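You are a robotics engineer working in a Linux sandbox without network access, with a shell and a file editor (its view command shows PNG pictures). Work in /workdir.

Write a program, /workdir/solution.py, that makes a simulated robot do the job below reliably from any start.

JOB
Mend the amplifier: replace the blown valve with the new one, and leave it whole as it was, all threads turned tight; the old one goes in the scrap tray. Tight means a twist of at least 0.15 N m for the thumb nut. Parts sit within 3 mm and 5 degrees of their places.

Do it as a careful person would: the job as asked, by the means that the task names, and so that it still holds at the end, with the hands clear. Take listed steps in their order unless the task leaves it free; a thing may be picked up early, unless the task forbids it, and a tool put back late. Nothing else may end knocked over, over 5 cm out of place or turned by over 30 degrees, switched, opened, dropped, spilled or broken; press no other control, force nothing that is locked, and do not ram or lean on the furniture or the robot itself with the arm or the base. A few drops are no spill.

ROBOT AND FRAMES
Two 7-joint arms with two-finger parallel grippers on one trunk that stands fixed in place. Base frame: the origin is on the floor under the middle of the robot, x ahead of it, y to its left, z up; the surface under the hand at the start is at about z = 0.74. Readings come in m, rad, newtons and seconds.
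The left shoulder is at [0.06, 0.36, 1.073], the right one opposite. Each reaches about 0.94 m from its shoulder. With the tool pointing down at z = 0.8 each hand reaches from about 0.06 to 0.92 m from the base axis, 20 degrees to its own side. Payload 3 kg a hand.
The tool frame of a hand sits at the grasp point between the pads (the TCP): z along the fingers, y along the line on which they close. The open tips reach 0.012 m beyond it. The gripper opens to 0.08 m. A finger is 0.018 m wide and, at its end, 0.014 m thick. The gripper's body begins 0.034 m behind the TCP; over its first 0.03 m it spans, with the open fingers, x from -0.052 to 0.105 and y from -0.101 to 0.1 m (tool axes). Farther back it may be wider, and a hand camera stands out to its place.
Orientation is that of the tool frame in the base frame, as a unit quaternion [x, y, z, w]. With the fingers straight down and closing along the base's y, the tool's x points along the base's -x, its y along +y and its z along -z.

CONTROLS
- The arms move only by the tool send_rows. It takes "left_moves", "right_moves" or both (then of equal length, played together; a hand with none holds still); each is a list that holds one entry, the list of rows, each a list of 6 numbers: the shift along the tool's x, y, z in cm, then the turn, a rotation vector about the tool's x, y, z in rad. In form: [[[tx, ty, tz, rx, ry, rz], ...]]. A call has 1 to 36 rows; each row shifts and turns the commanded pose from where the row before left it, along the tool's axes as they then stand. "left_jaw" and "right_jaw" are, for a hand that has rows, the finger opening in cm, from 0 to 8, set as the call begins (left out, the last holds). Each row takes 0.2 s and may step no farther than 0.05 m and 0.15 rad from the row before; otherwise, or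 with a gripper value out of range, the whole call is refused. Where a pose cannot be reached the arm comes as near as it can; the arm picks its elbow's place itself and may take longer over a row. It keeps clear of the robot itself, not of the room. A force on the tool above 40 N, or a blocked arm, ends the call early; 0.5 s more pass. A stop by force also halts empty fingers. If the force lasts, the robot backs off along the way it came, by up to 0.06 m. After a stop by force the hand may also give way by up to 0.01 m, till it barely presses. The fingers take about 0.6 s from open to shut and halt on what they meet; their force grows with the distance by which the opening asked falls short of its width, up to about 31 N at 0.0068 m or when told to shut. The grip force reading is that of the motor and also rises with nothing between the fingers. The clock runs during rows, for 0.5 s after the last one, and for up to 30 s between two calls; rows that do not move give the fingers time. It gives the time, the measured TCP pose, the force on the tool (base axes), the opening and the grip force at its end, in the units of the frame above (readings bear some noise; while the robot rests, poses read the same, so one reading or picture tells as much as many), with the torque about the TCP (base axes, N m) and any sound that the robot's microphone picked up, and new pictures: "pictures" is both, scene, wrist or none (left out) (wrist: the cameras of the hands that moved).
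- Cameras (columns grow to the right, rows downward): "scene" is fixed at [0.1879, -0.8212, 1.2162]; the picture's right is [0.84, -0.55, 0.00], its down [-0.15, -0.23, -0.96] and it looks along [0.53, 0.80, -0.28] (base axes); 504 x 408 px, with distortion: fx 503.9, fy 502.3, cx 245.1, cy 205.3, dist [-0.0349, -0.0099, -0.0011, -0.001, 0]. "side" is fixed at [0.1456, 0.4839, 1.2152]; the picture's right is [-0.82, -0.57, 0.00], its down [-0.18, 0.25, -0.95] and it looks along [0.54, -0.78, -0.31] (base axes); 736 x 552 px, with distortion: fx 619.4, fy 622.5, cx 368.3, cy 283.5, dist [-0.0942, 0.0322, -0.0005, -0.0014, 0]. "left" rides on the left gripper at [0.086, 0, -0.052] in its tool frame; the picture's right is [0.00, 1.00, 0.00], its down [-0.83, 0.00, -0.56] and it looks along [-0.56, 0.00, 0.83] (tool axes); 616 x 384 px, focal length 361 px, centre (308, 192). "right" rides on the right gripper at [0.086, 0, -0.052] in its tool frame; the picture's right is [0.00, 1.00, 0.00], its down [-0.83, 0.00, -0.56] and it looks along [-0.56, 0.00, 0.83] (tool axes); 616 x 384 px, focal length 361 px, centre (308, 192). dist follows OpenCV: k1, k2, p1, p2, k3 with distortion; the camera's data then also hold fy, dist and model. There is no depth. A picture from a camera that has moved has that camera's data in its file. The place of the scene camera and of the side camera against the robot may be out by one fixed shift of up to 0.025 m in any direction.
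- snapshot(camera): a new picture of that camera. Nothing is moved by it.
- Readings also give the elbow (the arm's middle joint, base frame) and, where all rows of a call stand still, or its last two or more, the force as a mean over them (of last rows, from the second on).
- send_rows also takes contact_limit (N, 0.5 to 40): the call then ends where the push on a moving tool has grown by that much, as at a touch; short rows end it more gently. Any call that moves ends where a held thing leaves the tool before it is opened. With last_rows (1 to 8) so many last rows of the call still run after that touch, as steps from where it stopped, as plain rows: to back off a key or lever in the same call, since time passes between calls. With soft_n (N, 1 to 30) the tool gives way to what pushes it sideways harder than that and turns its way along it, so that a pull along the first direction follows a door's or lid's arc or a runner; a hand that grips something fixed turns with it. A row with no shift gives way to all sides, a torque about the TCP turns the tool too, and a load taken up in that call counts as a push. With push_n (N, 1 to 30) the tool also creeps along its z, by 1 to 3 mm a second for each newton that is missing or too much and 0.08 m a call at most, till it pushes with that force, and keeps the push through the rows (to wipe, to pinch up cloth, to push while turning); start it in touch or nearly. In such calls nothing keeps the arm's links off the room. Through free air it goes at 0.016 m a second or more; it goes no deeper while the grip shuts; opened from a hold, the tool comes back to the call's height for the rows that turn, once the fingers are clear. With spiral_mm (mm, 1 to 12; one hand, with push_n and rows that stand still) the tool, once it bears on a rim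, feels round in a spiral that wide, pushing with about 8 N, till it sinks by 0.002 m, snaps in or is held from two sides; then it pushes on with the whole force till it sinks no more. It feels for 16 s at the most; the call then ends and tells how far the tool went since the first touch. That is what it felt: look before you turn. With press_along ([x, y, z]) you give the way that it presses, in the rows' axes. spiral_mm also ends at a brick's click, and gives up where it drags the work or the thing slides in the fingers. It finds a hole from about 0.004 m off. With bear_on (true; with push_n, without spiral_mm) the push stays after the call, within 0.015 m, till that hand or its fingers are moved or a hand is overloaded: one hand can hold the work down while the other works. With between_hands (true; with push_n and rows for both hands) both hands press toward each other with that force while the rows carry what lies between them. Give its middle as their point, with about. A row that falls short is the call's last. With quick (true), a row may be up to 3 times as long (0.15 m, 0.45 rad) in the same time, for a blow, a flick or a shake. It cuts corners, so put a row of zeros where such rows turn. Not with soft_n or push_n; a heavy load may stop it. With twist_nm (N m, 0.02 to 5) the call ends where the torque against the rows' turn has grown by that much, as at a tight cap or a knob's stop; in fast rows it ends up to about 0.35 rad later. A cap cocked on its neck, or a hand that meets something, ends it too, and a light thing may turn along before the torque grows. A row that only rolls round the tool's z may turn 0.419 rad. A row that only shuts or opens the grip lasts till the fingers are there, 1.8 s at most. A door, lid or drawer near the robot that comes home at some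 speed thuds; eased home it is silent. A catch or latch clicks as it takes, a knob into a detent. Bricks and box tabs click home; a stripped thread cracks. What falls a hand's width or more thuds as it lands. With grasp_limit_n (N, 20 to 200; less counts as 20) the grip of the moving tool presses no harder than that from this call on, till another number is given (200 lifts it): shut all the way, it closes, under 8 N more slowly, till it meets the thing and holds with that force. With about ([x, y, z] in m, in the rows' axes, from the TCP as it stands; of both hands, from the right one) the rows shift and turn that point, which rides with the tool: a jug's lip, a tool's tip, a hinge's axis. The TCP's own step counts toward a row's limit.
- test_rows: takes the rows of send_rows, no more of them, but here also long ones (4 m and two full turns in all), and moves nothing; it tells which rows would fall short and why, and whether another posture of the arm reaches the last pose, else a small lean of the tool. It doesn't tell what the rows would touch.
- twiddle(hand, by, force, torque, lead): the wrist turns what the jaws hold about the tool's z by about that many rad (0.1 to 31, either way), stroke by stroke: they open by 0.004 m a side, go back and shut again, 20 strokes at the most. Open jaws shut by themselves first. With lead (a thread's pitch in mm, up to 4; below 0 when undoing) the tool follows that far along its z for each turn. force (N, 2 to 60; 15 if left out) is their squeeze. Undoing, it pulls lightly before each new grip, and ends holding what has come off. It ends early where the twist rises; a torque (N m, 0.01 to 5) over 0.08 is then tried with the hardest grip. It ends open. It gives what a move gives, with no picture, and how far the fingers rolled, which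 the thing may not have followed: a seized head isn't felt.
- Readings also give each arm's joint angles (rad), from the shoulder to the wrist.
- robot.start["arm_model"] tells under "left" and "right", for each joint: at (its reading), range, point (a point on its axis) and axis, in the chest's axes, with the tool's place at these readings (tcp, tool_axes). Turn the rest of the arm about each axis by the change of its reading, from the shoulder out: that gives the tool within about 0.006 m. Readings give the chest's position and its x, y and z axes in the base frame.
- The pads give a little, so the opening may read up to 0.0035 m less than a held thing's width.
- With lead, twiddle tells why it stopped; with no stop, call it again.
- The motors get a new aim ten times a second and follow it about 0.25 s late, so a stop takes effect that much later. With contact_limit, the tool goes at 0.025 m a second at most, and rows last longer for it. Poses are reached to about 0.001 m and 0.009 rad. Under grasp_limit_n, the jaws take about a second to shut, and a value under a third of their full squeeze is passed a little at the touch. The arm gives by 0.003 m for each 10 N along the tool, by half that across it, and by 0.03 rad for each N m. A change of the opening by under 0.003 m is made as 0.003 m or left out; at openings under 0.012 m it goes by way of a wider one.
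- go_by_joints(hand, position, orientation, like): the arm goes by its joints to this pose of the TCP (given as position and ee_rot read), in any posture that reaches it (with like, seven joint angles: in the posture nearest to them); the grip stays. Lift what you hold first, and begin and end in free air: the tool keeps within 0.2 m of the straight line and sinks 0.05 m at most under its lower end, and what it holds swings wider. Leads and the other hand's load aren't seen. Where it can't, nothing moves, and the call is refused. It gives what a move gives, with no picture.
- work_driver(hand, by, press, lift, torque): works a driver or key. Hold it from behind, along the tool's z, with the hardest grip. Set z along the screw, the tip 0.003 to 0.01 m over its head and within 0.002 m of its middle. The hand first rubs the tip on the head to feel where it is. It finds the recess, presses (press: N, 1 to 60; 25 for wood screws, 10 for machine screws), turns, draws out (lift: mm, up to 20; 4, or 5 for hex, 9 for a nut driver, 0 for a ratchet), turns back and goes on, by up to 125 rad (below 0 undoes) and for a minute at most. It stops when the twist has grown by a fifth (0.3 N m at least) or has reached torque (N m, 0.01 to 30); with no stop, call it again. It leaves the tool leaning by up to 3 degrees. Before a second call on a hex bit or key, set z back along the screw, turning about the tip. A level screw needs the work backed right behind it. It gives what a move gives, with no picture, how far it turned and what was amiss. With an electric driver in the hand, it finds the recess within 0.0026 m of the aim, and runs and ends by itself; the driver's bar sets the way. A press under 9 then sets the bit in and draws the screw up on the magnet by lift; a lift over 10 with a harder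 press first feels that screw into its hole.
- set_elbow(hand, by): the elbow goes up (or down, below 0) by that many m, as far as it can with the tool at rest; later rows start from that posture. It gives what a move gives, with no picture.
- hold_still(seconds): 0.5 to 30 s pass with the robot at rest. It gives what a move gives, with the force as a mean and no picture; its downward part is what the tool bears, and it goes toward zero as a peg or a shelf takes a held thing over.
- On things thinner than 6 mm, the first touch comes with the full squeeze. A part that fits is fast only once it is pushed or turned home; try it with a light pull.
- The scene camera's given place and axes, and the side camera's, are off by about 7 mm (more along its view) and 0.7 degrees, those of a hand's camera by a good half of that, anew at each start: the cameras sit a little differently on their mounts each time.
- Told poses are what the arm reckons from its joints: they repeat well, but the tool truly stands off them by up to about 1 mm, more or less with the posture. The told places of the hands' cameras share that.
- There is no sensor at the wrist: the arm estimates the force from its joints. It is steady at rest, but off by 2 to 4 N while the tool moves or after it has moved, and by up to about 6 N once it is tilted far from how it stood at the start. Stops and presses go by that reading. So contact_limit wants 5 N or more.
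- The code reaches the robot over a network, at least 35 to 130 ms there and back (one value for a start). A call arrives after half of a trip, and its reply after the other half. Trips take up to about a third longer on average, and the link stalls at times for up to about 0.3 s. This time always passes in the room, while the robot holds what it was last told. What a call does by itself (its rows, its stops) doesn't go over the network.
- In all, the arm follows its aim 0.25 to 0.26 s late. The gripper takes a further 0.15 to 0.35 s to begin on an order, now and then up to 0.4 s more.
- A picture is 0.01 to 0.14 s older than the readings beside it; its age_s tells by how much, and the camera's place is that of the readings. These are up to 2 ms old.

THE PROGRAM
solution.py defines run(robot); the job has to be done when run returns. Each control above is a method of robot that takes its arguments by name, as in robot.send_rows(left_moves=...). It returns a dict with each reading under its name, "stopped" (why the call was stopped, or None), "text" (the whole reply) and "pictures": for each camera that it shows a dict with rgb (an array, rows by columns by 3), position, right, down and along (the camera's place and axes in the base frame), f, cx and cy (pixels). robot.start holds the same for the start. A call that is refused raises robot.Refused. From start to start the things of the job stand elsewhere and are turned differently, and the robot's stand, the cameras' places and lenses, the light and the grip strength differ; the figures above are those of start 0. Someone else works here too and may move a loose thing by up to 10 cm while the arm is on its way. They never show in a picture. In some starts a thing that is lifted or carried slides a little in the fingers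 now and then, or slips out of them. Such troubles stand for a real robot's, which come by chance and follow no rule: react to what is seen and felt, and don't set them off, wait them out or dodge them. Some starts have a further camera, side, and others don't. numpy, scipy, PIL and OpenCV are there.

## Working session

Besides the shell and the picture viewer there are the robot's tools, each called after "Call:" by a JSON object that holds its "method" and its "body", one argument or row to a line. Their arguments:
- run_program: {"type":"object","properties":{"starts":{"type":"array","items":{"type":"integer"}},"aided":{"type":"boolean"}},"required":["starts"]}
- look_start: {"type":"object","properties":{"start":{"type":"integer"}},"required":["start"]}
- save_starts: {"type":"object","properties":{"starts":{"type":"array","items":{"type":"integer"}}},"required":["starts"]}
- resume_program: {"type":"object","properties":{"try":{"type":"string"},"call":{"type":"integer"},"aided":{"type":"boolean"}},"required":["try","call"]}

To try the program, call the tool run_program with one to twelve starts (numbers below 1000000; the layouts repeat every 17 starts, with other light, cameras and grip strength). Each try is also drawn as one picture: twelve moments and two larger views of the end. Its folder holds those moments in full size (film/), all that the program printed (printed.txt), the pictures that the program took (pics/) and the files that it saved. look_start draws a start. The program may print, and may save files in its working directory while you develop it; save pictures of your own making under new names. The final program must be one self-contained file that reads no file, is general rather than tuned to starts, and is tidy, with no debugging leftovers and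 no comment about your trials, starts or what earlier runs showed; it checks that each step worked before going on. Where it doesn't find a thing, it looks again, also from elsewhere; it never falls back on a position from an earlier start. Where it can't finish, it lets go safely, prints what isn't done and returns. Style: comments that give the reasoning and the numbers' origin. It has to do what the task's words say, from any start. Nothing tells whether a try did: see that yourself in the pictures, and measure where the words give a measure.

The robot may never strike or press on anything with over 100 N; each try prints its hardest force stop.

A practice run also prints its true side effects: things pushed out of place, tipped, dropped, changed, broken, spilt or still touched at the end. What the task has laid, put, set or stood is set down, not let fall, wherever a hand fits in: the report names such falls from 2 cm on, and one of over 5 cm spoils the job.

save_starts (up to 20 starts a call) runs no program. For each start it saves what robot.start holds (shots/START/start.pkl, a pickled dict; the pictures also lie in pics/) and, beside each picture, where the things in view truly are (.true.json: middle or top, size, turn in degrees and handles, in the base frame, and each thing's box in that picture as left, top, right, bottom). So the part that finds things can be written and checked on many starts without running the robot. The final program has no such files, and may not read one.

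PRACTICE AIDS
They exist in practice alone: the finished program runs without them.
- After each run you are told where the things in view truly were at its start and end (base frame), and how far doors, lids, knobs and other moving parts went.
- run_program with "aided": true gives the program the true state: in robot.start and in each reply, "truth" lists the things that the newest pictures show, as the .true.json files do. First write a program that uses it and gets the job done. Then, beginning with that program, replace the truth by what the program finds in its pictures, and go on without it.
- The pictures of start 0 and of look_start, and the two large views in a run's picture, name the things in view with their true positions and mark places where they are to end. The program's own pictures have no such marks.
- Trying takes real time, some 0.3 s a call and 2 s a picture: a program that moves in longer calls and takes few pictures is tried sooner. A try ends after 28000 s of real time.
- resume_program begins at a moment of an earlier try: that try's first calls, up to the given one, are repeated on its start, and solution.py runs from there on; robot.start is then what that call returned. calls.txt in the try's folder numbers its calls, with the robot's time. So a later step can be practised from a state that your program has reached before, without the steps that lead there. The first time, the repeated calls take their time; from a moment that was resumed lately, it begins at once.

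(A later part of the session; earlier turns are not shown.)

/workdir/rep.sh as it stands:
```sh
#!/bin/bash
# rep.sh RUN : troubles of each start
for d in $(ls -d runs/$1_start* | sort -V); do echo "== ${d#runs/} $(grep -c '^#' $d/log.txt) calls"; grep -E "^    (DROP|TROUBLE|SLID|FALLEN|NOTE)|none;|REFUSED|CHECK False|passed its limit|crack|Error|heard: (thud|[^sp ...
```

Call:
{"method": "run_program", "body": {
  "starts": [0,1,3,4,5,6,7,8,10,12,13,16],
  "aided": true
}}

```text
start 0: the program ran to its end; ended at 690 s after 471 calls; force stops 0; side effects: none; picture: runs/032_start0/film.png
truly, at the start (base frame, m): valve retainer middle [0.706, -0.195, 0.884], turned -90.0 degrees; valve cage middle [0.706, -0.195, 0.864], turned -90.0 degrees; valve middle [0.706, -0.15, 0.837], turned -90.0 degrees; valve middle [0.554, -0.271, 0.794], turned -101.0 degrees; thumb nut middle [0.706, -0.195, 0.895], turned -90.0 degrees; thumb nut middle [0.706, -0.094, 0.922], turned -90.0 degrees; thumb nut middle [0.706, -0.296, 0.922], turned -90.0 degrees; blown valve middle [0.706, -0.24, 0.837], turned -90.0 degrees; scrap top [0.565, -0.108, 0.744], turned -78.0 degrees; valve holder middle [0.554, -0.271, 0.751], turned -101.0 degrees; diffuser block middle [0.591, -0.483, 0.781], turned -96.0 degrees; diffuser block middle [0.515, -0.485, 0.757], turned -90.0 degrees; scrap tray middle [0.565, -0.108, 0.757], turned -78.0 degrees; diffuser block middle [0.667, -0.483, 0.781], turned -91.0 degrees; diffuser block middle [0.515, -0.56, 0.757], turned -84.0 degrees; diffuser block middle [0.588, -0.56, 0.769], turned -87.0 degrees
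truly, at the end (base frame, m): valve retainer middle [0.706, -0.195, 0.884], turned -90.0 degrees; valve cage middle [0.4, 0.229, 0.814], turned -90.0 degrees; valve middle [0.706, -0.15, 0.837], turned -90.0 degrees; valve middle [0.554, -0.271, 0.794], turned -101.0 degrees; thumb nut middle [0.601, -0.071, 0.751], turned 49.0 degrees; thumb nut middle [0.48, 0.2, 0.747], turned 59.0 degrees; thumb nut middle [0.601, 0.09, 0.747], turned 112.0 degrees; blown valve middle [0.706, -0.24, 0.837], turned -90.0 degrees; scrap top [0.565, -0.108, 0.744], turned -78.0 degrees
Stopped: there is no room for the gripper at the retainer's nut. Not done: take off the retainer's nut; take off the retainer; tell which valve is blown; lay the blown valve in the tray; see that it lies there; fit the new valve; put the retainer back; do up the retainer's nut; put the cage back; do up the right cage nut; do up the left cage nut.

start 1: the program ran to its end; ended at 1791 s after 1193 calls; force stops 0; side effects: none; picture: runs/032_start1/film.png
truly, at the start (base frame, m): valve retainer middle [0.656, 0.005, 0.884], turned -90.0 degrees; valve cage middle [0.656, 0.005, 0.864], turned -90.0 degrees; valve middle [0.656, 0.05, 0.837], turned -90.0 degrees; valve middle [0.544, -0.095, 0.794], turned -90.0 degrees; thumb nut middle [0.656, 0.005, 0.895], turned -90.0 degrees; thumb nut middle [0.656, 0.106, 0.922], turned -90.0 degrees; thumb nut middle [0.656, -0.096, 0.922], turned -90.0 degrees; blown valve middle [0.656, -0.04, 0.837], turned -90.0 degrees; scrap top [0.511, 0.093, 0.744], turned -105.0 degrees; diffuser block middle [0.693, -0.28, 0.793], turned -95.0 degrees; diffuser block middle [0.617, -0.283, 0.781], turned -91.0 degrees; diffuser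 block middle [0.541, -0.283, 0.781], turned -96.0 degrees; diffuser block middle [0.769, -0.28, 0.793], turned -92.0 degrees; red plug middle [0.554, 0.406, 0.746], turned 90.0 degrees; diffuser block middle [0.538, -0.36, 0.769], turned -87.0 degrees
truly, at the end (base frame, m): valve retainer middle [0.655, 0.006, 0.884], turned -90.0 degrees; valve cage middle [0.656, 0.005, 0.864], turned -90.0 degrees; valve middle [0.656, 0.05, 0.837], turned -90.0 degrees; valve middle [0.655, -0.04, 0.837], turned -90.0 degrees; thumb nut middle [0.655, 0.005, 0.895], turned -142.0 degrees; thumb nut middle [0.656, 0.106, 0.922], turned -131.0 degrees; thumb nut middle [0.655, -0.096, 0.922], turned 21.0 degrees; blown valve middle [0.508, 0.091, 0.76], turned 106.0 degrees; scrap top [0.511, 0.093, 0.744], turned -105.0 degrees; diffuser block middle [0.465, -0.51, 0.757], turned -85.0 degrees
The new valve is in, and the amplifier is closed and tight.

start 3: the program ran to its end; ended at 1295 s after 798 calls; force stops 0; side effects: none; picture: runs/032_start3/film.png
truly, at the start (base frame, m): valve retainer middle [0.756, -0.145, 0.884], turned -90.0 degrees; valve cage middle [0.756, -0.145, 0.864], turned -90.0 degrees; valve middle [0.756, -0.1, 0.837], turned -90.0 degrees; valve middle [0.611, -0.35, 0.794], turned -82.0 degrees; thumb nut middle [0.756, -0.145, 0.895], turned -90.0 degrees; thumb nut middle [0.756, -0.044, 0.922], turned -90.0 degrees; thumb nut middle [0.756, -0.246, 0.922], turned -90.0 degrees; blown valve middle [0.756, -0.19, 0.837], turned -90.0 degrees; scrap top [0.621, -0.216, 0.744], turned -20.0 degrees; red plug middle [0.654, 0.256, 0.746], turned 90.0 degrees; red plug middle [0.654, 0.294, 0.746], turned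 90.0 degrees; diffuser block middle [0.641, -0.433, 0.781], turned -96.0 degrees; valve holder middle [0.611, -0.35, 0.751], turned -82.0 degrees; red patch lead middle [0.753, 0.275, 0.743]; diffuser block middle [0.565, -0.435, 0.757], turned -90.0 degrees; orange plug middle [0.654, 0.328, 0.746], turned 90.0 degrees
truly, at the end (base frame, m): valve retainer middle [0.68, -0.115, 0.764], turned -76.0 degrees; valve cage middle [0.499, 0.192, 0.814], turned 0.0 degrees; valve middle [0.755, -0.1, 0.837], turned -90.0 degrees; valve middle [0.756, -0.19, 0.837], turned -90.0 degrees; thumb nut middle [0.64, -0.09, 0.747], turned -53.0 degrees; thumb nut middle [0.62, 0.039, 0.747], turned -45.0 degrees; thumb nut middle [0.609, -0.03, 0.747], turned 21.0 degrees; blown valve middle [0.625, -0.216, 0.76], turned 88.0 degrees; scrap top [0.629, -0.216, 0.744], turned -20.0 degrees
Stopped: there is no room for the gripper at the retainer. Not done: put the retainer back; do up the retainer's nut; put the cage back; do up the right cage nut; do up the left cage nut.

start 4: the program ran to its end; ended at 1591 s after 1068 calls; force stops 6, the hardest at 40 N; side effects: none; picture: runs/032_start4/film.png
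truly, at the start (base frame, m): valve retainer middle [0.706, -0.195, 0.884], turned -90.0 degrees; valve cage middle [0.706, -0.195, 0.864], turned -90.0 degrees; valve middle [0.706, -0.15, 0.837], turned -90.0 degrees; valve middle [0.589, -0.272, 0.794], turned -118.0 degrees; thumb nut middle [0.706, -0.195, 0.895], turned -90.0 degrees; thumb nut middle [0.706, -0.094, 0.922], turned -90.0 degrees; thumb nut middle [0.706, -0.296, 0.922], turned -90.0 degrees; blown valve middle [0.706, -0.24, 0.837], turned -90.0 degrees; scrap top [0.57, -0.048, 0.744], turned -100.0 degrees; diffuser block middle [0.591, -0.483, 0.781], turned -96.0 degrees
truly, at the end (base frame, m): valve retainer middle [0.706, -0.195, 0.884], turned -90.0 degrees; valve cage middle [0.45, 0.22, 0.814], turned -90.0 degrees; valve middle [0.706, -0.15, 0.837], turned -90.0 degrees; valve middle [0.706, -0.24, 0.837], turned -90.0 degrees; thumb nut middle [0.638, -0.285, 0.747], turned 0.0 degrees; thumb nut middle [0.559, 0.089, 0.747], turned 44.0 degrees; thumb nut middle [0.56, -0.151, 0.747], turned 113.0 degrees; blown valve middle [0.561, -0.051, 0.76], turned 112.0 degrees; scrap top [0.57, -0.048, 0.744], turned -100.0 degrees
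Stopped: there is no room for the gripper at the retainer's nut. Not done: do up the retainer's nut; put the cage back; do up the right cage nut; do up the left cage nut.

start 5: the program ran to its end; ended at 946 s after 680 calls; force stops 0; side effects: none; picture: runs/032_start5/film.png
truly, at the start (base frame, m): valve retainer middle [0.656, 0.005, 0.884], turned -90.0 degrees; valve cage middle [0.656, 0.005, 0.864], turned -90.0 degrees; valve middle [0.656, 0.05, 0.837], turned -90.0 degrees; valve middle [0.631, -0.196, 0.794], turned -113.0 degrees; thumb nut middle [0.656, 0.005, 0.895], turned -90.0 degrees; thumb nut middle [0.656, 0.106, 0.922], turned -90.0 degrees; thumb nut middle [0.656, -0.096, 0.922], turned -90.0 degrees; blown valve middle [0.656, -0.04, 0.837], turned -90.0 degrees; scrap top [0.497, 0.06, 0.744], turned -94.0 degrees; diffuser block middle [0.541, -0.283, 0.781], turned -96.0 degrees; diffuser block middle [0.617, -0.283, 0.781], turned -91.0 degrees; diffuser block middle [0.693, -0.28, 0.793], turned -95.0 degrees; diffuser block middle [0.538, -0.36, 0.769], turned -87.0 degrees; diffuser block middle [0.465, -0.285, 0.757], turned -90.0 degrees; diffuser block middle [0.465, -0.36, 0.757], turned -84.0 degrees; diffuser block middle [0.538, -0.435, 0.757], turned -95.0 degrees
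truly, at the end (base frame, m): valve retainer middle [0.311, 0.319, 0.744], turned -180.0 degrees; valve cage middle [0.66, 0.31, 0.814], turned 1.0 degrees; valve middle [0.656, 0.05, 0.837], turned -90.0 degrees; valve middle [0.631, -0.196, 0.794], turned -113.0 degrees; thumb nut middle [0.42, 0.391, 0.747], turned 60.0 degrees; thumb nut middle [0.5, -0.04, 0.747], turned 13.0 degrees; thumb nut middle [0.5, -0.101, 0.747], turned 95.0 degrees; blown valve middle [0.656, -0.04, 0.837], turned -90.0 degrees; scrap top [0.497, 0.06, 0.744], turned -94.0 degrees; diffuser block middle [0.465, -0.51, 0.757], turned -85.0 degrees
Stopped: something is in the way at [0.311 0.318 0.788]. Not done: take off the retainer; tell which valve is blown; lay the blown valve in the tray; see that it lies there; fit the new valve; put the retainer back; do up the retainer's nut; put the cage back; do up the right cage nut; do up the left cage nut.

start 6: the program ran to its end; ended at 1726 s after 1090 calls; force stops 0; side effects: none; picture: runs/032_start6/film.png
truly, at the start (base frame, m): valve retainer middle [0.656, 0.005, 0.884], turned -90.0 degrees; valve cage middle [0.656, 0.005, 0.864], turned -90.0 degrees; valve middle [0.656, 0.05, 0.837], turned -90.0 degrees; valve middle [0.514, -0.093, 0.794], turned -69.0 degrees; thumb nut middle [0.656, 0.005, 0.895], turned -90.0 degrees; thumb nut middle [0.656, 0.106, 0.922], turned -90.0 degrees; thumb nut middle [0.656, -0.096, 0.922], turned -90.0 degrees; blown valve middle [0.656, -0.04, 0.837], turned -90.0 degrees; scrap top [0.498, 0.108, 0.744], turned -94.0 degrees; diffuser block middle [0.541, -0.283, 0.781], turned -96.0 degrees; diffuser block middle [0.617, -0.283, 0.781], turned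 -91.0 degrees; diffuser block middle [0.693, -0.28, 0.793], turned -95.0 degrees; valve holder middle [0.514, -0.093, 0.751], turned -69.0 degrees; diffuser block middle [0.465, -0.285, 0.757], turned -90.0 degrees; diffuser block middle [0.538, -0.36, 0.769], turned -87.0 degrees
truly, at the end (base frame, m): valve retainer middle [0.656, 0.006, 0.884], turned -90.0 degrees; valve cage middle [0.657, 0.004, 0.864], turned -90.0 degrees; valve middle [0.656, 0.05, 0.837], turned -90.0 degrees; valve middle [0.656, -0.04, 0.837], turned -90.0 degrees; thumb nut middle [0.656, 0.005, 0.895], turned 8.0 degrees; thumb nut middle [0.656, 0.106, 0.922], turned 14.0 degrees; thumb nut middle [0.656, -0.096, 0.922], turned 23.0 degrees; blown valve middle [0.487, 0.104, 0.76], turned 117.0 degrees; scrap top [0.498, 0.108, 0.744], turned -94.0 degrees; diffuser block middle [0.465, -0.51, 0.757], turned -85.0 degrees
The new valve is in, and the amplifier is closed and tight.

start 7: the program ran to its end; ended at 1793 s after 1136 calls; force stops 0; side effects: none; picture: runs/032_start7/film.png
truly, at the start (base frame, m): valve retainer middle [0.656, -0.145, 0.884], turned -90.0 degrees; valve cage middle [0.656, -0.145, 0.864], turned -90.0 degrees; valve middle [0.656, -0.1, 0.837], turned -90.0 degrees; valve middle [0.511, -0.285, 0.794], turned -80.0 degrees; thumb nut middle [0.656, -0.145, 0.895], turned -90.0 degrees; thumb nut middle [0.656, -0.044, 0.922], turned -90.0 degrees; thumb nut middle [0.656, -0.246, 0.922], turned -90.0 degrees; blown valve middle [0.656, -0.19, 0.837], turned -90.0 degrees; scrap top [0.516, 0.008, 0.744], turned -97.0 degrees; diffuser block middle [0.541, -0.433, 0.781], turned -96.0 degrees; diffuser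 block middle [0.465, -0.435, 0.757], turned -90.0 degrees; scrap tray middle [0.516, 0.008, 0.757], turned -97.0 degrees; red patch lead middle [0.653, 0.275, 0.743]; diffuser block middle [0.617, -0.433, 0.781], turned -91.0 degrees; valve holder middle [0.511, -0.285, 0.751], turned -80.0 degrees; valve amplifier middle [0.693, -0.145, 0.832], turned -90.0 degrees
truly, at the end (base frame, m): valve retainer middle [0.655, -0.145, 0.884], turned -90.0 degrees; valve cage middle [0.656, -0.144, 0.864], turned -90.0 degrees; valve middle [0.655, -0.1, 0.837], turned -90.0 degrees; valve middle [0.655, -0.19, 0.837], turned -91.0 degrees; thumb nut middle [0.655, -0.145, 0.895], turned -50.0 degrees; thumb nut middle [0.655, -0.044, 0.922], turned 24.0 degrees; thumb nut middle [0.655, -0.246, 0.922], turned -16.0 degrees; blown valve middle [0.516, 0.005, 0.76], turned 116.0 degrees; scrap top [0.516, 0.008, 0.744], turned -97.0 degrees; diffuser block middle [0.465, -0.66, 0.757], turned -85.0 degrees; diffuser block middle [0.465, -0.51, 0.757], turned -84.0 degrees
The new valve is in, and the amplifier is closed and tight.

start 8: the program ran to its end; ended at 1577 s after 1048 calls; force stops 1, the hardest at 49 N; side effects: none; picture: runs/032_start8/film.png
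truly, at the start (base frame, m): valve retainer middle [0.706, -0.195, 0.884], turned -90.0 degrees; valve cage middle [0.706, -0.195, 0.864], turned -90.0 degrees; valve middle [0.706, -0.15, 0.837], turned -90.0 degrees; valve middle [0.521, -0.322, 0.794], turned -67.0 degrees; thumb nut middle [0.706, -0.195, 0.895], turned -90.0 degrees; thumb nut middle [0.706, -0.094, 0.922], turned -90.0 degrees; thumb nut middle [0.706, -0.296, 0.922], turned -90.0 degrees; blown valve middle [0.706, -0.24, 0.837], turned -90.0 degrees; scrap top [0.549, -0.118, 0.744], turned -73.0 degrees; diffuser block middle [0.591, -0.483, 0.781], turned -96.0 degrees; diffuser block middle [0.515, -0.485, 0.757], turned -90.0 degrees; diffuser block middle [0.515, -0.56, 0.757], turned -84.0 degrees; valve holder middle [0.521, -0.322, 0.751], turned -67.0 degrees; diffuser block middle [0.588, -0.56, 0.769], turned -87.0 degrees; red plug middle [0.604, 0.206, 0.746], turned 90.0 degrees; red patch lead middle [0.703, 0.225, 0.743]
truly, at the end (base frame, m): valve retainer middle [0.705, -0.196, 0.884], turned -90.0 degrees; valve cage middle [0.706, -0.194, 0.864], turned -90.0 degrees; valve middle [0.705, -0.15, 0.837], turned -90.0 degrees; valve middle [0.705, -0.24, 0.837], turned -90.0 degrees; thumb nut middle [0.705, -0.195, 0.895], turned 58.0 degrees; thumb nut middle [0.705, -0.094, 0.922], turned 19.0 degrees; thumb nut middle [0.705, -0.296, 0.922], turned 65.0 degrees; blown valve middle [0.536, -0.115, 0.76], turned 78.0 degrees; scrap top [0.549, -0.116, 0.744], turned -73.0 degrees
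The new valve is in, and the amplifier is closed and tight.

start 10: the program ran to its end; ended at 1907 s after 1254 calls; force stops 0; side effects: none; picture: runs/032_start10/film.png
truly, at the start (base frame, m): valve retainer middle [0.656, 0.005, 0.884], turned -90.0 degrees; valve cage middle [0.656, 0.005, 0.864], turned -90.0 degrees; valve middle [0.656, 0.05, 0.837], turned -90.0 degrees; valve middle [0.534, -0.173, 0.794], turned -89.0 degrees; thumb nut middle [0.656, 0.005, 0.895], turned -90.0 degrees; thumb nut middle [0.656, 0.106, 0.922], turned -90.0 degrees; thumb nut middle [0.656, -0.096, 0.922], turned -90.0 degrees; blown valve middle [0.656, -0.04, 0.837], turned -90.0 degrees; scrap top [0.502, -0.033, 0.744], turned -168.0 degrees; diffuser block middle [0.541, -0.283, 0.781], turned -96.0 degrees; diffuser block middle [0.617, -0.283, 0.781], turned -91.0 degrees; diffuser block middle [0.538, -0.36, 0.769], turned -87.0 degrees; diffuser block middle [0.693, -0.28, 0.793], turned -95.0 degrees; diffuser block middle [0.465, -0.285, 0.757], turned -90.0 degrees; diffuser block middle [0.465, -0.36, 0.757], turned -84.0 degrees; valve holder middle [0.534, -0.173, 0.751], turned -89.0 degrees
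truly, at the end (base frame, m): valve retainer middle [0.655, 0.005, 0.884], turned -90.0 degrees; valve cage middle [0.656, 0.004, 0.864], turned -90.0 degrees; valve middle [0.656, 0.05, 0.837], turned -90.0 degrees; valve middle [0.656, -0.04, 0.837], turned -90.0 degrees; thumb nut middle [0.656, 0.005, 0.895], turned -168.0 degrees; thumb nut middle [0.656, 0.106, 0.922], turned -35.0 degrees; thumb nut middle [0.656, -0.096, 0.922], turned 3.0 degrees; blown valve middle [0.5, -0.024, 0.76], turned 44.0 degrees; scrap top [0.502, -0.033, 0.744], turned -168.0 degrees; diffuser block middle [0.465, -0.51, 0.757], turned -85.0 degrees
The new valve is in, and the amplifier is closed and tight.

start 12: the program ran to its end; ended at 928 s after 440 calls; force stops 0; side effects: none; picture: runs/032_start12/film.png
truly, at the start (base frame, m): valve retainer middle [0.656, 0.005, 0.884], turned -90.0 degrees; valve cage middle [0.656, 0.005, 0.864], turned -90.0 degrees; valve middle [0.656, 0.05, 0.837], turned -90.0 degrees; valve middle [0.478, -0.138, 0.794], turned -81.0 degrees; thumb nut middle [0.656, 0.005, 0.895], turned -90.0 degrees; thumb nut middle [0.656, 0.106, 0.922], turned -90.0 degrees; thumb nut middle [0.656, -0.096, 0.922], turned -90.0 degrees; blown valve middle [0.656, -0.04, 0.837], turned -90.0 degrees; scrap top [0.517, 0.069, 0.744], turned -112.0 degrees; diffuser block middle [0.617, -0.283, 0.781], turned -91.0 degrees; diffuser block middle [0.541, -0.283, 0.781], turned -96.0 degrees; diffuser block middle [0.693, -0.28, 0.793], turned -95.0 degrees; diffuser block middle [0.769, -0.28, 0.793], turned -92.0 degrees; diffuser block middle [0.538, -0.36, 0.769], turned -87.0 degrees; diffuser block middle [0.465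, -0.285, 0.757], turned -90.0 degrees; valve holder middle [0.478, -0.138, 0.751], turned -81.0 degrees
truly, at the end (base frame, m): valve retainer middle [0.656, 0.005, 0.884], turned -90.0 degrees; valve cage middle [0.625, 0.242, 0.801], turned -119.0 degrees; valve middle [0.656, 0.05, 0.837], turned -90.0 degrees; valve middle [0.478, -0.138, 0.794], turned -81.0 degrees; thumb nut middle [0.656, 0.005, 0.895], turned -90.0 degrees; thumb nut middle [0.727, 0.279, 0.747], turned 2.0 degrees; thumb nut middle [0.648, 0.268, 0.747], turned 64.0 degrees; blown valve middle [0.656, -0.04, 0.837], turned -90.0 degrees; scrap top [0.423, 0.063, 0.744], turned -86.0 degrees; diffuser block middle [0.465, -0.51, 0.757], turned -85.0 degrees
Stopped: the cage fell and is not to be found. Not done: take off the cage; take off the retainer's nut; take off the retainer; tell which valve is blown; lay the blown valve in the tray; see that it lies there; fit the new valve; put the retainer back; do up the retainer's nut; put the cage back; do up the right cage nut; do up the left cage nut.

start 13: the program ran to its end; ended at 1708 s after 1072 calls; force stops 0; side effects: none; picture: runs/032_start13/film.png
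truly, at the start (base frame, m): valve retainer middle [0.706, 0.055, 0.884], turned -90.0 degrees; valve cage middle [0.706, 0.055, 0.864], turned -90.0 degrees; valve middle [0.706, 0.1, 0.837], turned -90.0 degrees; valve middle [0.659, -0.148, 0.794], turned -98.0 degrees; thumb nut middle [0.706, 0.055, 0.895], turned -90.0 degrees; thumb nut middle [0.706, 0.156, 0.922], turned -90.0 degrees; thumb nut middle [0.706, -0.046, 0.922], turned -90.0 degrees; blown valve middle [0.706, 0.01, 0.837], turned -90.0 degrees; scrap top [0.557, 0.006, 0.744], turned 140.0 degrees; diffuser block middle [0.591, -0.233, 0.781], turned -96.0 degrees; diffuser block middle [0.667, -0.233, 0.781], turned -91.0 degrees; diffuser block middle [0.743, -0.23, 0.793], turned -95.0 degrees; diffuser block middle [0.588, -0.31, 0.769], turned -87.0 degrees; diffuser block middle [0.515, -0.235, 0.757], turned -90.0 degrees; diffuser block middle [0.515, -0.31, 0.757], turned -84.0 degrees; valve holder middle [0.659, -0.148, 0.751], turned -98.0 degrees
truly, at the end (base frame, m): valve retainer middle [0.706, 0.056, 0.884], turned -90.0 degrees; valve cage middle [0.706, 0.054, 0.864], turned -90.0 degrees; valve middle [0.706, 0.1, 0.837], turned -90.0 degrees; valve middle [0.706, 0.01, 0.837], turned -90.0 degrees; thumb nut middle [0.706, 0.055, 0.895], turned -49.0 degrees; thumb nut middle [0.706, 0.156, 0.922], turned 34.0 degrees; thumb nut middle [0.705, -0.046, 0.922], turned 19.0 degrees; blown valve middle [0.559, 0.004, 0.76], turned 108.0 degrees; scrap top [0.557, 0.006, 0.744], turned 140.0 degrees
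The new valve is in, and the amplifier is closed and tight.

start 16: the program ran to its end; ended at 1628 s after 1073 calls; force stops 0; side effects: none; picture: runs/032_start16/film.png
truly, at the start (base frame, m): valve retainer middle [0.656, -0.245, 0.884], turned -90.0 degrees; valve cage middle [0.656, -0.245, 0.864], turned -90.0 degrees; valve middle [0.656, -0.2, 0.837], turned -90.0 degrees; valve middle [0.516, -0.438, 0.794], turned -63.0 degrees; thumb nut middle [0.656, -0.245, 0.895], turned -90.0 degrees; thumb nut middle [0.656, -0.144, 0.922], turned -90.0 degrees; thumb nut middle [0.656, -0.346, 0.922], turned -90.0 degrees; blown valve middle [0.656, -0.29, 0.837], turned -90.0 degrees; scrap top [0.511, -0.099, 0.744], turned -84.0 degrees; diffuser block middle [0.541, -0.533, 0.781], turned -96.0 degrees; diffuser block middle [0.465, -0.535, 0.757], turned -90.0 degrees; valve holder middle [0.516, -0.438, 0.751], turned -63.0 degrees; scrap tray middle [0.511, -0.099, 0.757], turned -84.0 degrees
truly, at the end (base frame, m): valve retainer middle [0.656, -0.245, 0.884], turned -90.0 degrees; valve cage middle [0.656, -0.245, 0.864], turned -90.0 degrees; valve middle [0.656, -0.2, 0.837], turned -90.0 degrees; valve middle [0.656, -0.29, 0.837], turned -90.0 degrees; thumb nut middle [0.656, -0.245, 0.895], turned 126.0 degrees; thumb nut middle [0.61, 0.03, 0.747], turned 30.0 degrees; thumb nut middle [0.589, -0.328, 0.747], turned -47.0 degrees; blown valve middle [0.501, -0.104, 0.76], turned 128.0 degrees; scrap top [0.511, -0.099, 0.744], turned -84.0 degrees; diffuser block middle [0.465, -0.61, 0.757], turned -84.0 degrees; diffuser block middle [0.465, -0.535, 0.757], turned -90.0 degrees; diffuser block middle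 [0.465, -0.76, 0.757], turned -85.0 degrees; diffuser block middle [0.541, -0.533, 0.781], turned -96.0 degrees; diffuser block middle [0.538, -0.61, 0.769], turned -87.0 degrees
Stopped: there is no room for the gripper at the right cage nut. Not done: do up the right cage nut; do up the left cage nut.
```

```bash
cd /workdir; ./rep.sh 032 200 40 | grep -v -E "REACH|NOTE|SLID|out of reach"
```

```text
== 032_start0 442 calls
    DROP right cage nut [0.5983, 0.0892, 0.8306] own>carry>travel>lower [([0.706, -0.195, 0.895], 0), ([0.706, -0.094, 0.922], 0), ([0.597, 0.091, 0.747], 0)]
    TROUBLE the right cage nut slipped out of the fingers
    FALLEN right cage nut at [0.597, 0.0914, 0.747] yaw -112.2 tilt 0.0 ERR [-0.0, 0.4, 0.0] yaw -0.2 truetilt 0
    DROP retainer's nut [0.5671, -0.0328, 0.9739] down>carry>travel>move [([0.601, -0.071, 0.751], 0), ([0.48, 0.2, 0.747], 0), ([0.601, 0.09, 0.747], 0)]
    TROUBLE the retainer's nut slipped out of the fingers
    FALLEN retainer's nut at [0.6015, -0.0701, 0.751] yaw -130.5 tilt 0.0 ERR [0.5, 0.9, 0.0] yaw 90.5 truetilt 0
    TROUBLE there is no room for the gripper at the retainer's nut
    TROUBLE there is no room for the gripper at the retainer's nut
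    TROUBLE there is no room for the gripper at the retainer's nut
    TROUBLE there is no room for the gripper at the retainer's nut
    TROUBLE there is no room for the gripper at the retainer's nut
== 032_start1 1098 calls
    DROP left cage nut [0.5596, 0.29, 0.9744] down>carry>travel>move [([0.656, 0.005, 0.895], 0), ([0.551, 0.311, 0.747], 0), ([0.618, 0.291, 0.747], 0)]
    TROUBLE the left cage nut slipped out of the fingers
    FALLEN left cage nut at [0.5508, 0.3119, 0.747] yaw -126.8 tilt 0.0 ERR [-0.2, 0.9, 0.0] yaw 103.2 truetilt 0
    TROUBLE the retainer's nut slipped out of the fingers
    FALLEN retainer's nut at [0.6562, 0.0053, 0.9008] yaw 0.0 tilt 0.0 ERR [0.2, 0.3, -0.2] yaw 106.0 truetilt 0
    DROP retainer's nut [0.5696, 0.1996, 0.8246] own>carry>travel>lower [([0.57, 0.2, 0.747], 0), ([0.561, 0.29, 0.747], 0), ([0.618, 0.291, 0.747], 0)]
    TROUBLE the retainer's nut slipped out of the fingers
    FALLEN retainer's nut at [0.57, 0.2008, 0.747] yaw -112.0 tilt 0.0 ERR [0.0, 0.8, 0.0] yaw 108.0 truetilt 0
    DROP retainer [0.6564, 0.0045, 0.973] carry>travel>rise>move [([0.656, 0.005, 0.884], 0)]
    TROUBLE the retainer slipped out of the fingers
    FALLEN retainer at [0.6568, 0.0046, 0.884] yaw 0.1 tilt 0.0 ERR [0.8, -0.4, 0.0] yaw 0.1 truetilt 0
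    DROP retainer [0.4292, 0.3194, 0.8897] carry>travel>rise>move [([0.439, 0.319, 0.744], 0)]
    TROUBLE the retainer slipped out of the fingers
    FALLEN retainer at [0.4391, 0.3182, 0.744] yaw 91.2 tilt 0.0 ERR [0.1, -0.8, 0.0] yaw 0.2 truetilt 0
    DROP retainer's nut [0.6563, 0.0045, 0.9266] eat>carry>travel>lower [([0.656, 0.005, 0.901], 0), ([0.561, 0.29, 0.747], 0), ([0.618, 0.291, 0.747], 0)]
    TROUBLE the retainer's nut slipped out of the fingers
    FALLEN retainer's nut at [0.6561, 0.0051, 0.9008] yaw -76.4 tilt 0.0 ERR [0.1, 0.1, -0.2] yaw -47.4 truetilt 0
== 032_start3 733 calls
    TROUBLE there is no room for the cage
    TROUBLE there is no room for the cage
    DROP left cage nut [0.6195, 0.0295, 0.9436] own>carry>travel>lower [([0.755, -0.145, 0.895], 0), ([0.569, 0.125, 0.747], 180), ([0.609, -0.03, 0.747], 0)]
    TROUBLE the left cage nut slipped out of the fingers
    FALLEN left cage nut at [0.5689, 0.1235, 0.747] yaw -123.3 tilt 0.0 ERR [-0.1, -1.5, 0.0] yaw 140.7 truetilt 180
    SIGHT left cage nut none; truth [([0.755, -0.145, 0.895], 0), ([0.619, 0.041, 0.747], 0), ([0.609, -0.03, 0.747], 0)]
    TROUBLE the left cage nut lay upside down
#476 t=720 r attempt>put_aside>set_down>carry>travel>lower contact_limit=10 p=[0.6397, -0.0898, 0.8983] F=[-2.1, 0.4, 1.9] o=0.0 heard: thud | stopped in row 8 (right hand): the held thing left the to
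    TROUBLE the retainer's nut slipped out of the fingers
    FALLEN retainer's nut at [0.6377, -0.0916, 0.747] yaw 166.3 tilt 0.0 ERR [-0.3, -1.6, 0.0] yaw 128.3 truetilt 0
    DROP retainer [0.7567, -0.1456, 0.9722] seat>carry>travel>move [([0.68, -0.115, 0.764], 162)]
    TROUBLE the retainer slipped out of the fingers
    TROUBLE the retainer fell and is not to be found
    TROUBLE the retainer fell and is not to be found
    FALLEN retainer at [0.6809, -0.1174, 0.761] yaw 16.7 tilt 0.0 ERR [0.9, -2.4, -3.0] yaw 2.7 truetilt 162
    TROUBLE there is no room for the gripper at the retainer
    TROUBLE there is no room for the gripper at the retainer
    TROUBLE there is no room for the gripper at the retainer
== 032_start4 980 calls
    TROUBLE the retainer's nut slipped out of the fingers
    FALLEN retainer's nut at [0.7064, -0.1939, 0.901] yaw 0.1 tilt 0.0 ERR [0.4, 1.1, -0.0] yaw 100.1 truetilt 0
    DROP retainer [0.706, -0.1936, 0.9726] carry>travel>rise>move [([0.706, -0.195, 0.884], 0)]
    TROUBLE the retainer slipped out of the fingers
    FALLEN retainer at [0.7072, -0.1936, 0.884] yaw 0.2 tilt 0.0 ERR [1.2, 1.4, 0.0] yaw 0.2 truetilt 0
    DROP retainer [0.5089, -0.19, 0.9173] carry>travel>rise>move [([0.517, -0.189, 0.744], 0)]
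    TROUBLE the retainer slipped out of the fingers
    FALLEN retainer at [0.5179, -0.1883, 0.744] yaw 1.0 tilt 0.0 ERR [0.9, 0.7, 0.0] yaw 0.0 truetilt 0
    SIGHT retainer none; truth [([0.482, -0.224, 0.744], 0)]
    SIGHT retainer none; truth [([0.482, -0.224, 0.744], 0)]
#652 t=1019 r attempt>do_up>take>fetch>close_on>lower contact_limit=8 p=[0.5628, -0.39, 0.7875] F=[1.9, 1.2, -0.4] o=0.0367 stopped in row 3 (right hand): the force on the tool passed its limit at 40 
    TROUBLE could not pick up the retainer's nut
    FALLEN retainer's nut at [0.5623, -0.3904, 0.747] yaw -0.0 tilt 0.0 ERR [0.3, 0.6, 0.0] yaw -106.0 truetilt 0
#736 t=1138 r attempt>do_up>take>fetch>close_on>lower contact_limit=8 p=[0.5632, -0.3898, 0.7875] F=[-0.3, 0.8, 0.6] o=0.0374 stopped in row 2 (right hand): the force on the tool passed its limit at 4
#779 t=1195 r attempt>do_up>take>fetch>close_on>lower contact_limit=8 p=[0.5622, -0.3901, 0.7874] F=[-0.1, 1.5, -0.5] o=0.0374 stopped in row 2 (right hand): the force on the tool passed its limit at 
    TROUBLE could not pick up the retainer's nut
    FALLEN retainer's nut at [0.5623, -0.3903, 0.747] yaw -0.0 tilt 0.0 ERR [0.3, 0.7, 0.0] yaw -106.0 truetilt 0
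#860 t=1311 r attempt>do_up>take>fetch>close_on>lower contact_limit=8 p=[0.5634, -0.3902, 0.7872] F=[0.9, 1.5, -0.2] o=0.0371 stopped in row 2 (right hand): the force on the tool passed its limit at 4
#862 t=1313 r attempt>do_up>take>fetch>close_on>lower contact_limit=8 p=[0.5636, -0.3901, 0.787] F=[-0.3, 0.1, -0.5] o=0.0371 stopped in row 2 (right hand): the force on the tool passed its limit at 4
#884 t=1342 r attempt>do_up>take>fetch>close_on>lower contact_limit=8 p=[0.5629, -0.3905, 0.7859] F=[1.4, 0.0, 0.2] o=0.0374 stopped in row 2 (right hand): the force on the tool passed its limit at 40
    TROUBLE could not pick up the retainer's nut
    FALLEN retainer's nut at [0.562, -0.3905, 0.747] yaw -0.0 tilt 0.0 ERR [0.0, 0.5, 0.0] yaw -106.0 truetilt 0
    DROP retainer's nut [0.6582, -0.2578, 0.9742] seat>carry>travel>move [([0.638, -0.285, 0.747], 0), ([0.559, 0.089, 0.747], 0), ([0.56, -0.151, 0.747], 0)]
    TROUBLE the retainer's nut slipped out of the fingers
    FALLEN retainer's nut at [0.638, -0.2843, 0.747] yaw -20.0 tilt 0.0 ERR [-0.0, 0.7, 0.0] yaw -110.0 truetilt 0
    TROUBLE there is no room for the gripper at the retainer's nut
    TROUBLE there is no room for the gripper at the retainer's nut
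== 032_start5 647 calls
    DROP right cage nut [0.5003, -0.1008, 0.9744] down>carry>travel>move [([0.656, 0.005, 0.895], 0), ([0.656, 0.106, 0.922], 0), ([0.523, -0.101, 0.747], 0)]
    TROUBLE the right cage nut slipped out of the fingers
    FALLEN right cage nut at [0.5219, -0.1011, 0.747] yaw -132.3 tilt 0.0 ERR [-1.1, -0.1, 0.0] yaw 87.7 truetilt 0
    DROP retainer [0.39, 0.3193, 0.9251] own>carry>travel>lower [([0.311, 0.319, 0.744], 180)]
    TROUBLE the retainer slipped out of the fingers
    FALLEN retainer at [0.3119, 0.3176, 0.744] yaw 90.1 tilt 0.0 ERR [0.9, -1.4, 0.0] yaw -179.9 truetilt 180
#477 REFUSED attempt>put_aside>take>fetch>locate>views>watch>travel>swing go_by_joints it found no way there; nothing moved [0.21432644097420178, 0.3174594136298984, 1.012]
#487 REFUSED attempt>put_aside>take>fetch>locate>views>watch>travel>swing go_by_joints it found no way there; nothing moved [0.1753811875739713, 0.31742175871021017, 1.0283762716400655]
    TROUBLE something is in the way at [0.311 0.318 0.788]
#518 REFUSED attempt>put_aside>take>fetch>locate>views>watch>travel>swing go_by_joints it found no way there; nothing moved [0.21376005413467758, 0.31882582397034526, 1.012]
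#529 REFUSED attempt>put_aside>take>fetch>locate>views>watch>travel>swing go_by_joints it found no way there; nothing moved [0.17481526770859324, 0.31902022182995027, 1.0283762716400655]
    TROUBLE something is in the way at [0.311 0.318 0.788]
#560 REFUSED attempt>put_aside>take>fetch>locate>views>watch>travel>swing go_by_joints it found no way there; nothing moved [0.21388257821568202, 0.3182322649672875, 1.012]
#570 REFUSED attempt>put_aside>take>fetch>locate>views>watch>travel>swing go_by_joints it found no way there; nothing moved [0.17493744437473097, 0.31812867726749083, 1.0283762716400655]
    TROUBLE something is in the way at [0.311 0.318 0.788]
#601 REFUSED attempt>put_aside>take>fetch>locate>views>watch>travel>swing go_by_joints it found no way there; nothing moved [0.21366793575816928, 0.31829187909260137, 1.012]
#611 REFUSED attempt>put_aside>take>fetch>locate>views>watch>travel>swing go_by_joints it found no way there; nothing moved [0.17472274748685226, 0.31821131351178383, 1.0283762716400655]
    TROUBLE something is in the way at [0.311 0.318 0.788]
#642 REFUSED attempt>put_aside>take>fetch>locate>views>watch>travel>swing go_by_joints it found no way there; nothing moved [0.2136750095603419, 0.31823096362963127, 1.012]
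#652 REFUSED attempt>put_aside>take>fetch>locate>views>watch>travel>swing go_by_joints it found no way there; nothing moved [0.17472985572420788, 0.3181351879490219, 1.0283762716400655]
    TROUBLE something is in the way at [0.311 0.318 0.788]
== 032_start6 1006 calls
    DROP left cage nut [0.5998, 0.2791, 0.7843] own>carry>travel>lower [([0.656, 0.005, 0.895], 0), ([0.6, 0.279, 0.747], 0), ([0.661, 0.279, 0.747], 0)]
    TROUBLE the left cage nut slipped out of the fingers
    FALLEN left cage nut at [0.5996, 0.2792, 0.747] yaw -127.4 tilt 0.0 ERR [-0.4, 0.2, 0.0] yaw 98.6 truetilt 0
    DROP retainer's nut [0.656, 0.005, 0.9737] carry>travel>rise>move [([0.656, 0.005, 0.901], 0), ([0.6, 0.28, 0.747], 0), ([0.661, 0.279, 0.747], 0)]
    TROUBLE the retainer's nut slipped out of the fingers
    FALLEN retainer's nut at [0.6563, 0.0057, 0.901] yaw 0.0 tilt 0.0 ERR [0.3, 0.7, 0.0] yaw 96.0 truetilt 0
    DROP retainer [0.7333, 0.2084, 0.973] seat>carry>travel>move [([0.764, 0.247, 0.744], 0)]
    TROUBLE the retainer slipped out of the fingers
    FALLEN retainer at [0.7636, 0.2469, 0.744] yaw 18.4 tilt 0.0 ERR [-0.4, -0.1, 0.0] yaw 0.4 truetilt 0
== 032_start7 1046 calls
#76 REFUSED attempt>prepare>calibrate>sight>travel>swing go_by_joints it found no way there; nothing moved [0.6132999436241073, -0.1895149526477276, 1.0930445765660426]
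    DROP right cage nut [0.6555, -0.247, 0.9735] down>carry>travel>move [([0.656, -0.145, 0.895], 0), ([0.656, -0.044, 0.922], 0), ([0.656, -0.246, 0.928], 0)]
    TROUBLE the right cage nut slipped out of the fingers
    FALLEN right cage nut at [0.6556, -0.2478, 0.9278] yaw -88.9 tilt 0.0 ERR [-0.4, -1.8, -0.2] yaw 36.1 truetilt 0
    DROP retainer's nut [0.5601, 0.1293, 0.9738] carry>travel>rise>move [([0.561, 0.131, 0.747], 0), ([0.71, 0.13, 0.747], 0), ([0.509, -0.169, 0.747], 0)]
    TROUBLE the retainer's nut slipped out of the fingers
    FALLEN retainer's nut at [0.5608, 0.1292, 0.747] yaw -0.0 tilt 0.0 ERR [-0.2, -1.8, 0.0] yaw -135.0 truetilt 0
    DROP cage [0.6555, -0.1454, 1.075] eat>carry>travel>lower [([0.655, -0.144, 0.864], 0)]
    TROUBLE the cage slipped out of the fingers
    FALLEN cage at [0.6557, -0.1458, 0.8645] yaw 0.0 tilt 0.0 ERR [0.7, -1.8, 0.5] yaw 0.0 truetilt 0
    DROP right cage nut [0.5098, -0.17, 0.9736] carry>travel>rise>move [([0.656, -0.145, 0.895], 0), ([0.71, 0.13, 0.747], 0), ([0.512, -0.169, 0.747], 0)]
    TROUBLE the right cage nut slipped out of the fingers
    FALLEN right cage nut at [0.512, -0.1707, 0.747] yaw -0.0 tilt 0.0 ERR [0.0, -1.7, 0.0] yaw -86.0 truetilt 0
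== 032_start8 952 calls
    TROUBLE there is no room for the cage
    TROUBLE there is no room for the cage
    TROUBLE there is no room for the cage
#142 t=217 r attempt>put_aside>set_down>move  p=[0.604, -0.3801, 0.7816] F=[1.0, 1.3, -3.0] o=0.0241 stopped in row 1 (right hand): the force on the tool passed its limit at 49 N
    TROUBLE the right hand did not get to [ 0.6   -0.379  0.773]: stopped in row 1 (right hand): the force on the tool passed its limit at 49 N
    DROP right cage nut [0.6088, 0.0006, 0.9744] down>carry>travel>move [([0.706, -0.195, 0.895], 0), ([0.706, -0.094, 0.922], 0), ([0.607, 0.01, 0.747], 0)]
    TROUBLE the right cage nut slipped out of the fingers
    FALLEN right cage nut at [0.6065, 0.0101, 0.747] yaw -113.0 tilt 0.0 ERR [-0.5, 0.1, 0.0] yaw 92.0 truetilt 0
    DROP cage [0.5597, 0.1293, 0.951] own>carry>travel>lower [([0.561, 0.129, 0.814], 0)]
    TROUBLE the cage slipped out of the fingers
    FALLEN cage at [0.5603, 0.131, 0.8145] yaw -89.9 tilt 0.0 ERR [-0.7, 2.0, 0.5] yaw 0.1 truetilt 0
    DROP retainer's nut [0.7054, -0.1954, 0.974] carry>travel>rise>move [([0.705, -0.195, 0.901], 0), ([0.46, 0.209, 0.747], 0), ([0.611, 0.0, 0.747], 0)]
    TROUBLE the retainer's nut slipped out of the fingers
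    FALLEN retainer's nut at [0.7047, -0.196, 0.9013] yaw -0.0 tilt 0.0 ERR [-0.3, -1.0, 0.3] yaw -0.0 truetilt 0
== 032_start10 1127 calls
    DROP left cage nut [0.4095, 0.3881, 0.9739] down>carry>travel>move [([0.656, 0.005, 0.895], 0), ([0.394, 0.405, 0.747], 0), ([0.498, 0.099, 0.747], 0)]
    TROUBLE the left cage nut slipped out of the fingers
    FALLEN left cage nut at [0.3936, 0.4054, 0.747] yaw -111.9 tilt 0.0 ERR [-0.4, 0.4, 0.0] yaw 102.1 truetilt 0
    DROP retainer's nut [0.6557, 0.0054, 0.9735] carry>travel>rise>move [([0.656, 0.005, 0.901], 0), ([0.41, 0.391, 0.747], 0), ([0.498, 0.099, 0.747], 0)]
    TROUBLE the retainer's nut slipped out of the fingers
    FALLEN retainer's nut at [0.6561, 0.006, 0.9009] yaw 0.0 tilt 0.0 ERR [0.1, 1.0, -0.1] yaw 98.0 truetilt 0
    TROUBLE the tray has been moved
    TROUBLE the tray has been moved
    DROP retainer [0.6563, 0.006, 0.9266] eat>carry>travel>lower [([0.655, 0.006, 0.884], 0)]
    TROUBLE the retainer slipped out of the fingers
    FALLEN retainer at [0.6551, 0.0056, 0.884] yaw 0.2 tilt 0.0 ERR [0.1, -0.4, 0.0] yaw 0.2 truetilt 0
#794 t=1154 l attempt>do_up>put_on_stud>bring_over_seat>carry>travel>move  p=[0.5149, 0.2611, 0.974] F=[1.4, 0.0, 0.8] o=0.0 heard: thud | stopped in row 8 (left hand): the held thing left the tool
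    TROUBLE the retainer's nut slipped out of the fingers
    FALLEN retainer's nut at [0.4926, 0.3029, 0.747] yaw -68.5 tilt 0.0 ERR [-0.4, 0.9, 0.0] yaw 171.5 truetilt 0
    DROP retainer's nut [0.4096, 0.4512, 0.856] own>carry>travel>lower [([0.409, 0.452, 0.747], 0), ([0.41, 0.391, 0.747], 0), ([0.498, 0.099, 0.747], 0)]
    TROUBLE the retainer's nut slipped out of the fingers
    FALLEN retainer's nut at [0.4085, 0.4519, 0.747] yaw -44.9 tilt 0.0 ERR [-0.5, -0.1, 0.0] yaw -128.9 truetilt 0
== 032_start12 427 calls
    DROP cage [0.5061, 0.2687, 1.1001] down>carry>travel>move [([0.625, 0.242, 0.801], 90)]
    TROUBLE the cage slipped out of the fingers
    TROUBLE the cage fell and is not to be found
    TROUBLE the cage fell and is not to be found
    TROUBLE the cage fell and is not to be found
    TROUBLE the cage fell and is not to be found
    TROUBLE the cage fell and is not to be found
== 032_start13 989 calls
    DROP retainer's nut [0.7056, 0.0548, 0.9739] carry>travel>rise>move [([0.706, 0.055, 0.901], 0), ([0.69, 0.33, 0.747], 0), ([0.551, 0.14, 0.747], 0)]
    TROUBLE the retainer's nut slipped out of the fingers
    FALLEN retainer's nut at [0.7058, 0.055, 0.9005] yaw -0.0 tilt 0.0 ERR [-0.2, 0.0, -0.5] yaw 93.0 truetilt 0
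    DROP retainer [0.5799, 0.23, 0.8871] own>carry>travel>lower [([0.579, 0.232, 0.744], 0)]
    TROUBLE the retainer slipped out of the fingers
    FALLEN retainer at [0.5789, 0.2316, 0.744] yaw 90.9 tilt 0.0 ERR [-0.1, -0.4, 0.0] yaw -0.1 truetilt 0
    DROP retainer [0.5789, 0.2298, 0.9728] seat>carry>travel>move [([0.579, 0.228, 0.744], 0)]
    TROUBLE the retainer slipped out of the fingers
    FALLEN retainer at [0.5791, 0.2275, 0.744] yaw 60.5 tilt 0.0 ERR [0.1, -0.5, 0.0] yaw -0.5 truetilt 0
    DROP left cage nut [0.6887, 0.3292, 0.9185] carry>travel>rise>move [([0.706, 0.055, 0.895], 0), ([0.689, 0.33, 0.747], 0), ([0.705, -0.046, 0.922], 0)]
    TROUBLE the left cage nut slipped out of the fingers
    FALLEN left cage nut at [0.6886, 0.3294, 0.747] yaw -0.1 tilt 0.0 ERR [-0.4, -0.6, 0.0] yaw -148.1 truetilt 0
== 032_start16 965 calls
    TROUBLE the retainer's nut slipped out of the fingers
    FALLEN retainer's nut at [0.5491, 0.0292, 0.747] yaw -150.7 tilt 0.0 ERR [-0.9, 0.2, 0.0] yaw 110.3 truetilt 0
    DROP retainer's nut [0.5497, 0.0309, 0.9164] own>carry>travel>lower [([0.55, 0.03, 0.747], 0), ([0.61, 0.03, 0.747], 0), ([0.512, -0.311, 0.747], 0)]
    TROUBLE the retainer's nut slipped out of the fingers
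    FALLEN retainer's nut at [0.5492, 0.0302, 0.747] yaw -74.9 tilt 0.0 ERR [-0.8, 0.2, 0.0] yaw -97.9 truetilt 0
    DROP retainer [0.5201, -0.2409, 0.9729] carry>travel>rise>move [([0.522, -0.242, 0.744], 0)]
    TROUBLE the retainer slipped out of the fingers
    FALLEN retainer at [0.5221, -0.2418, 0.744] yaw -92.6 tilt 0.0 ERR [0.1, 0.2, 0.0] yaw 0.4 truetilt 0
    TROUBLE the retainer's nut slipped out of the fingers
    FALLEN retainer's nut at [0.5296, 0.004, 0.747] yaw -0.1 tilt 0.0 ERR [-0.4, 1.0, 0.0] yaw -155.1 truetilt 180
    TROUBLE the retainer's nut lay upside down
    DROP right cage nut [0.6197, -0.3365, 0.9746] seat>carry>travel>move [([0.656, -0.245, 0.895], 0), ([0.61, 0.03, 0.747], 0), ([0.589, -0.328, 0.747], 0)]
    TROUBLE the right cage nut slipped out of the fingers
    FALLEN right cage nut at [0.5882, -0.3279, 0.747] yaw -82.0 tilt 0.0 ERR [-0.8, 0.1, 0.0] yaw -125.0 truetilt 0
    TROUBLE there is no room for the gripper at the right cage nut
    TROUBLE there is no room for the gripper at the right cage nut
    TROUBLE there is no room for the gripper at the right cage nut
    TROUBLE there is no room for the gripper at the right cage nut
    TROUBLE there is no room for the gripper at the right cage nut
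```

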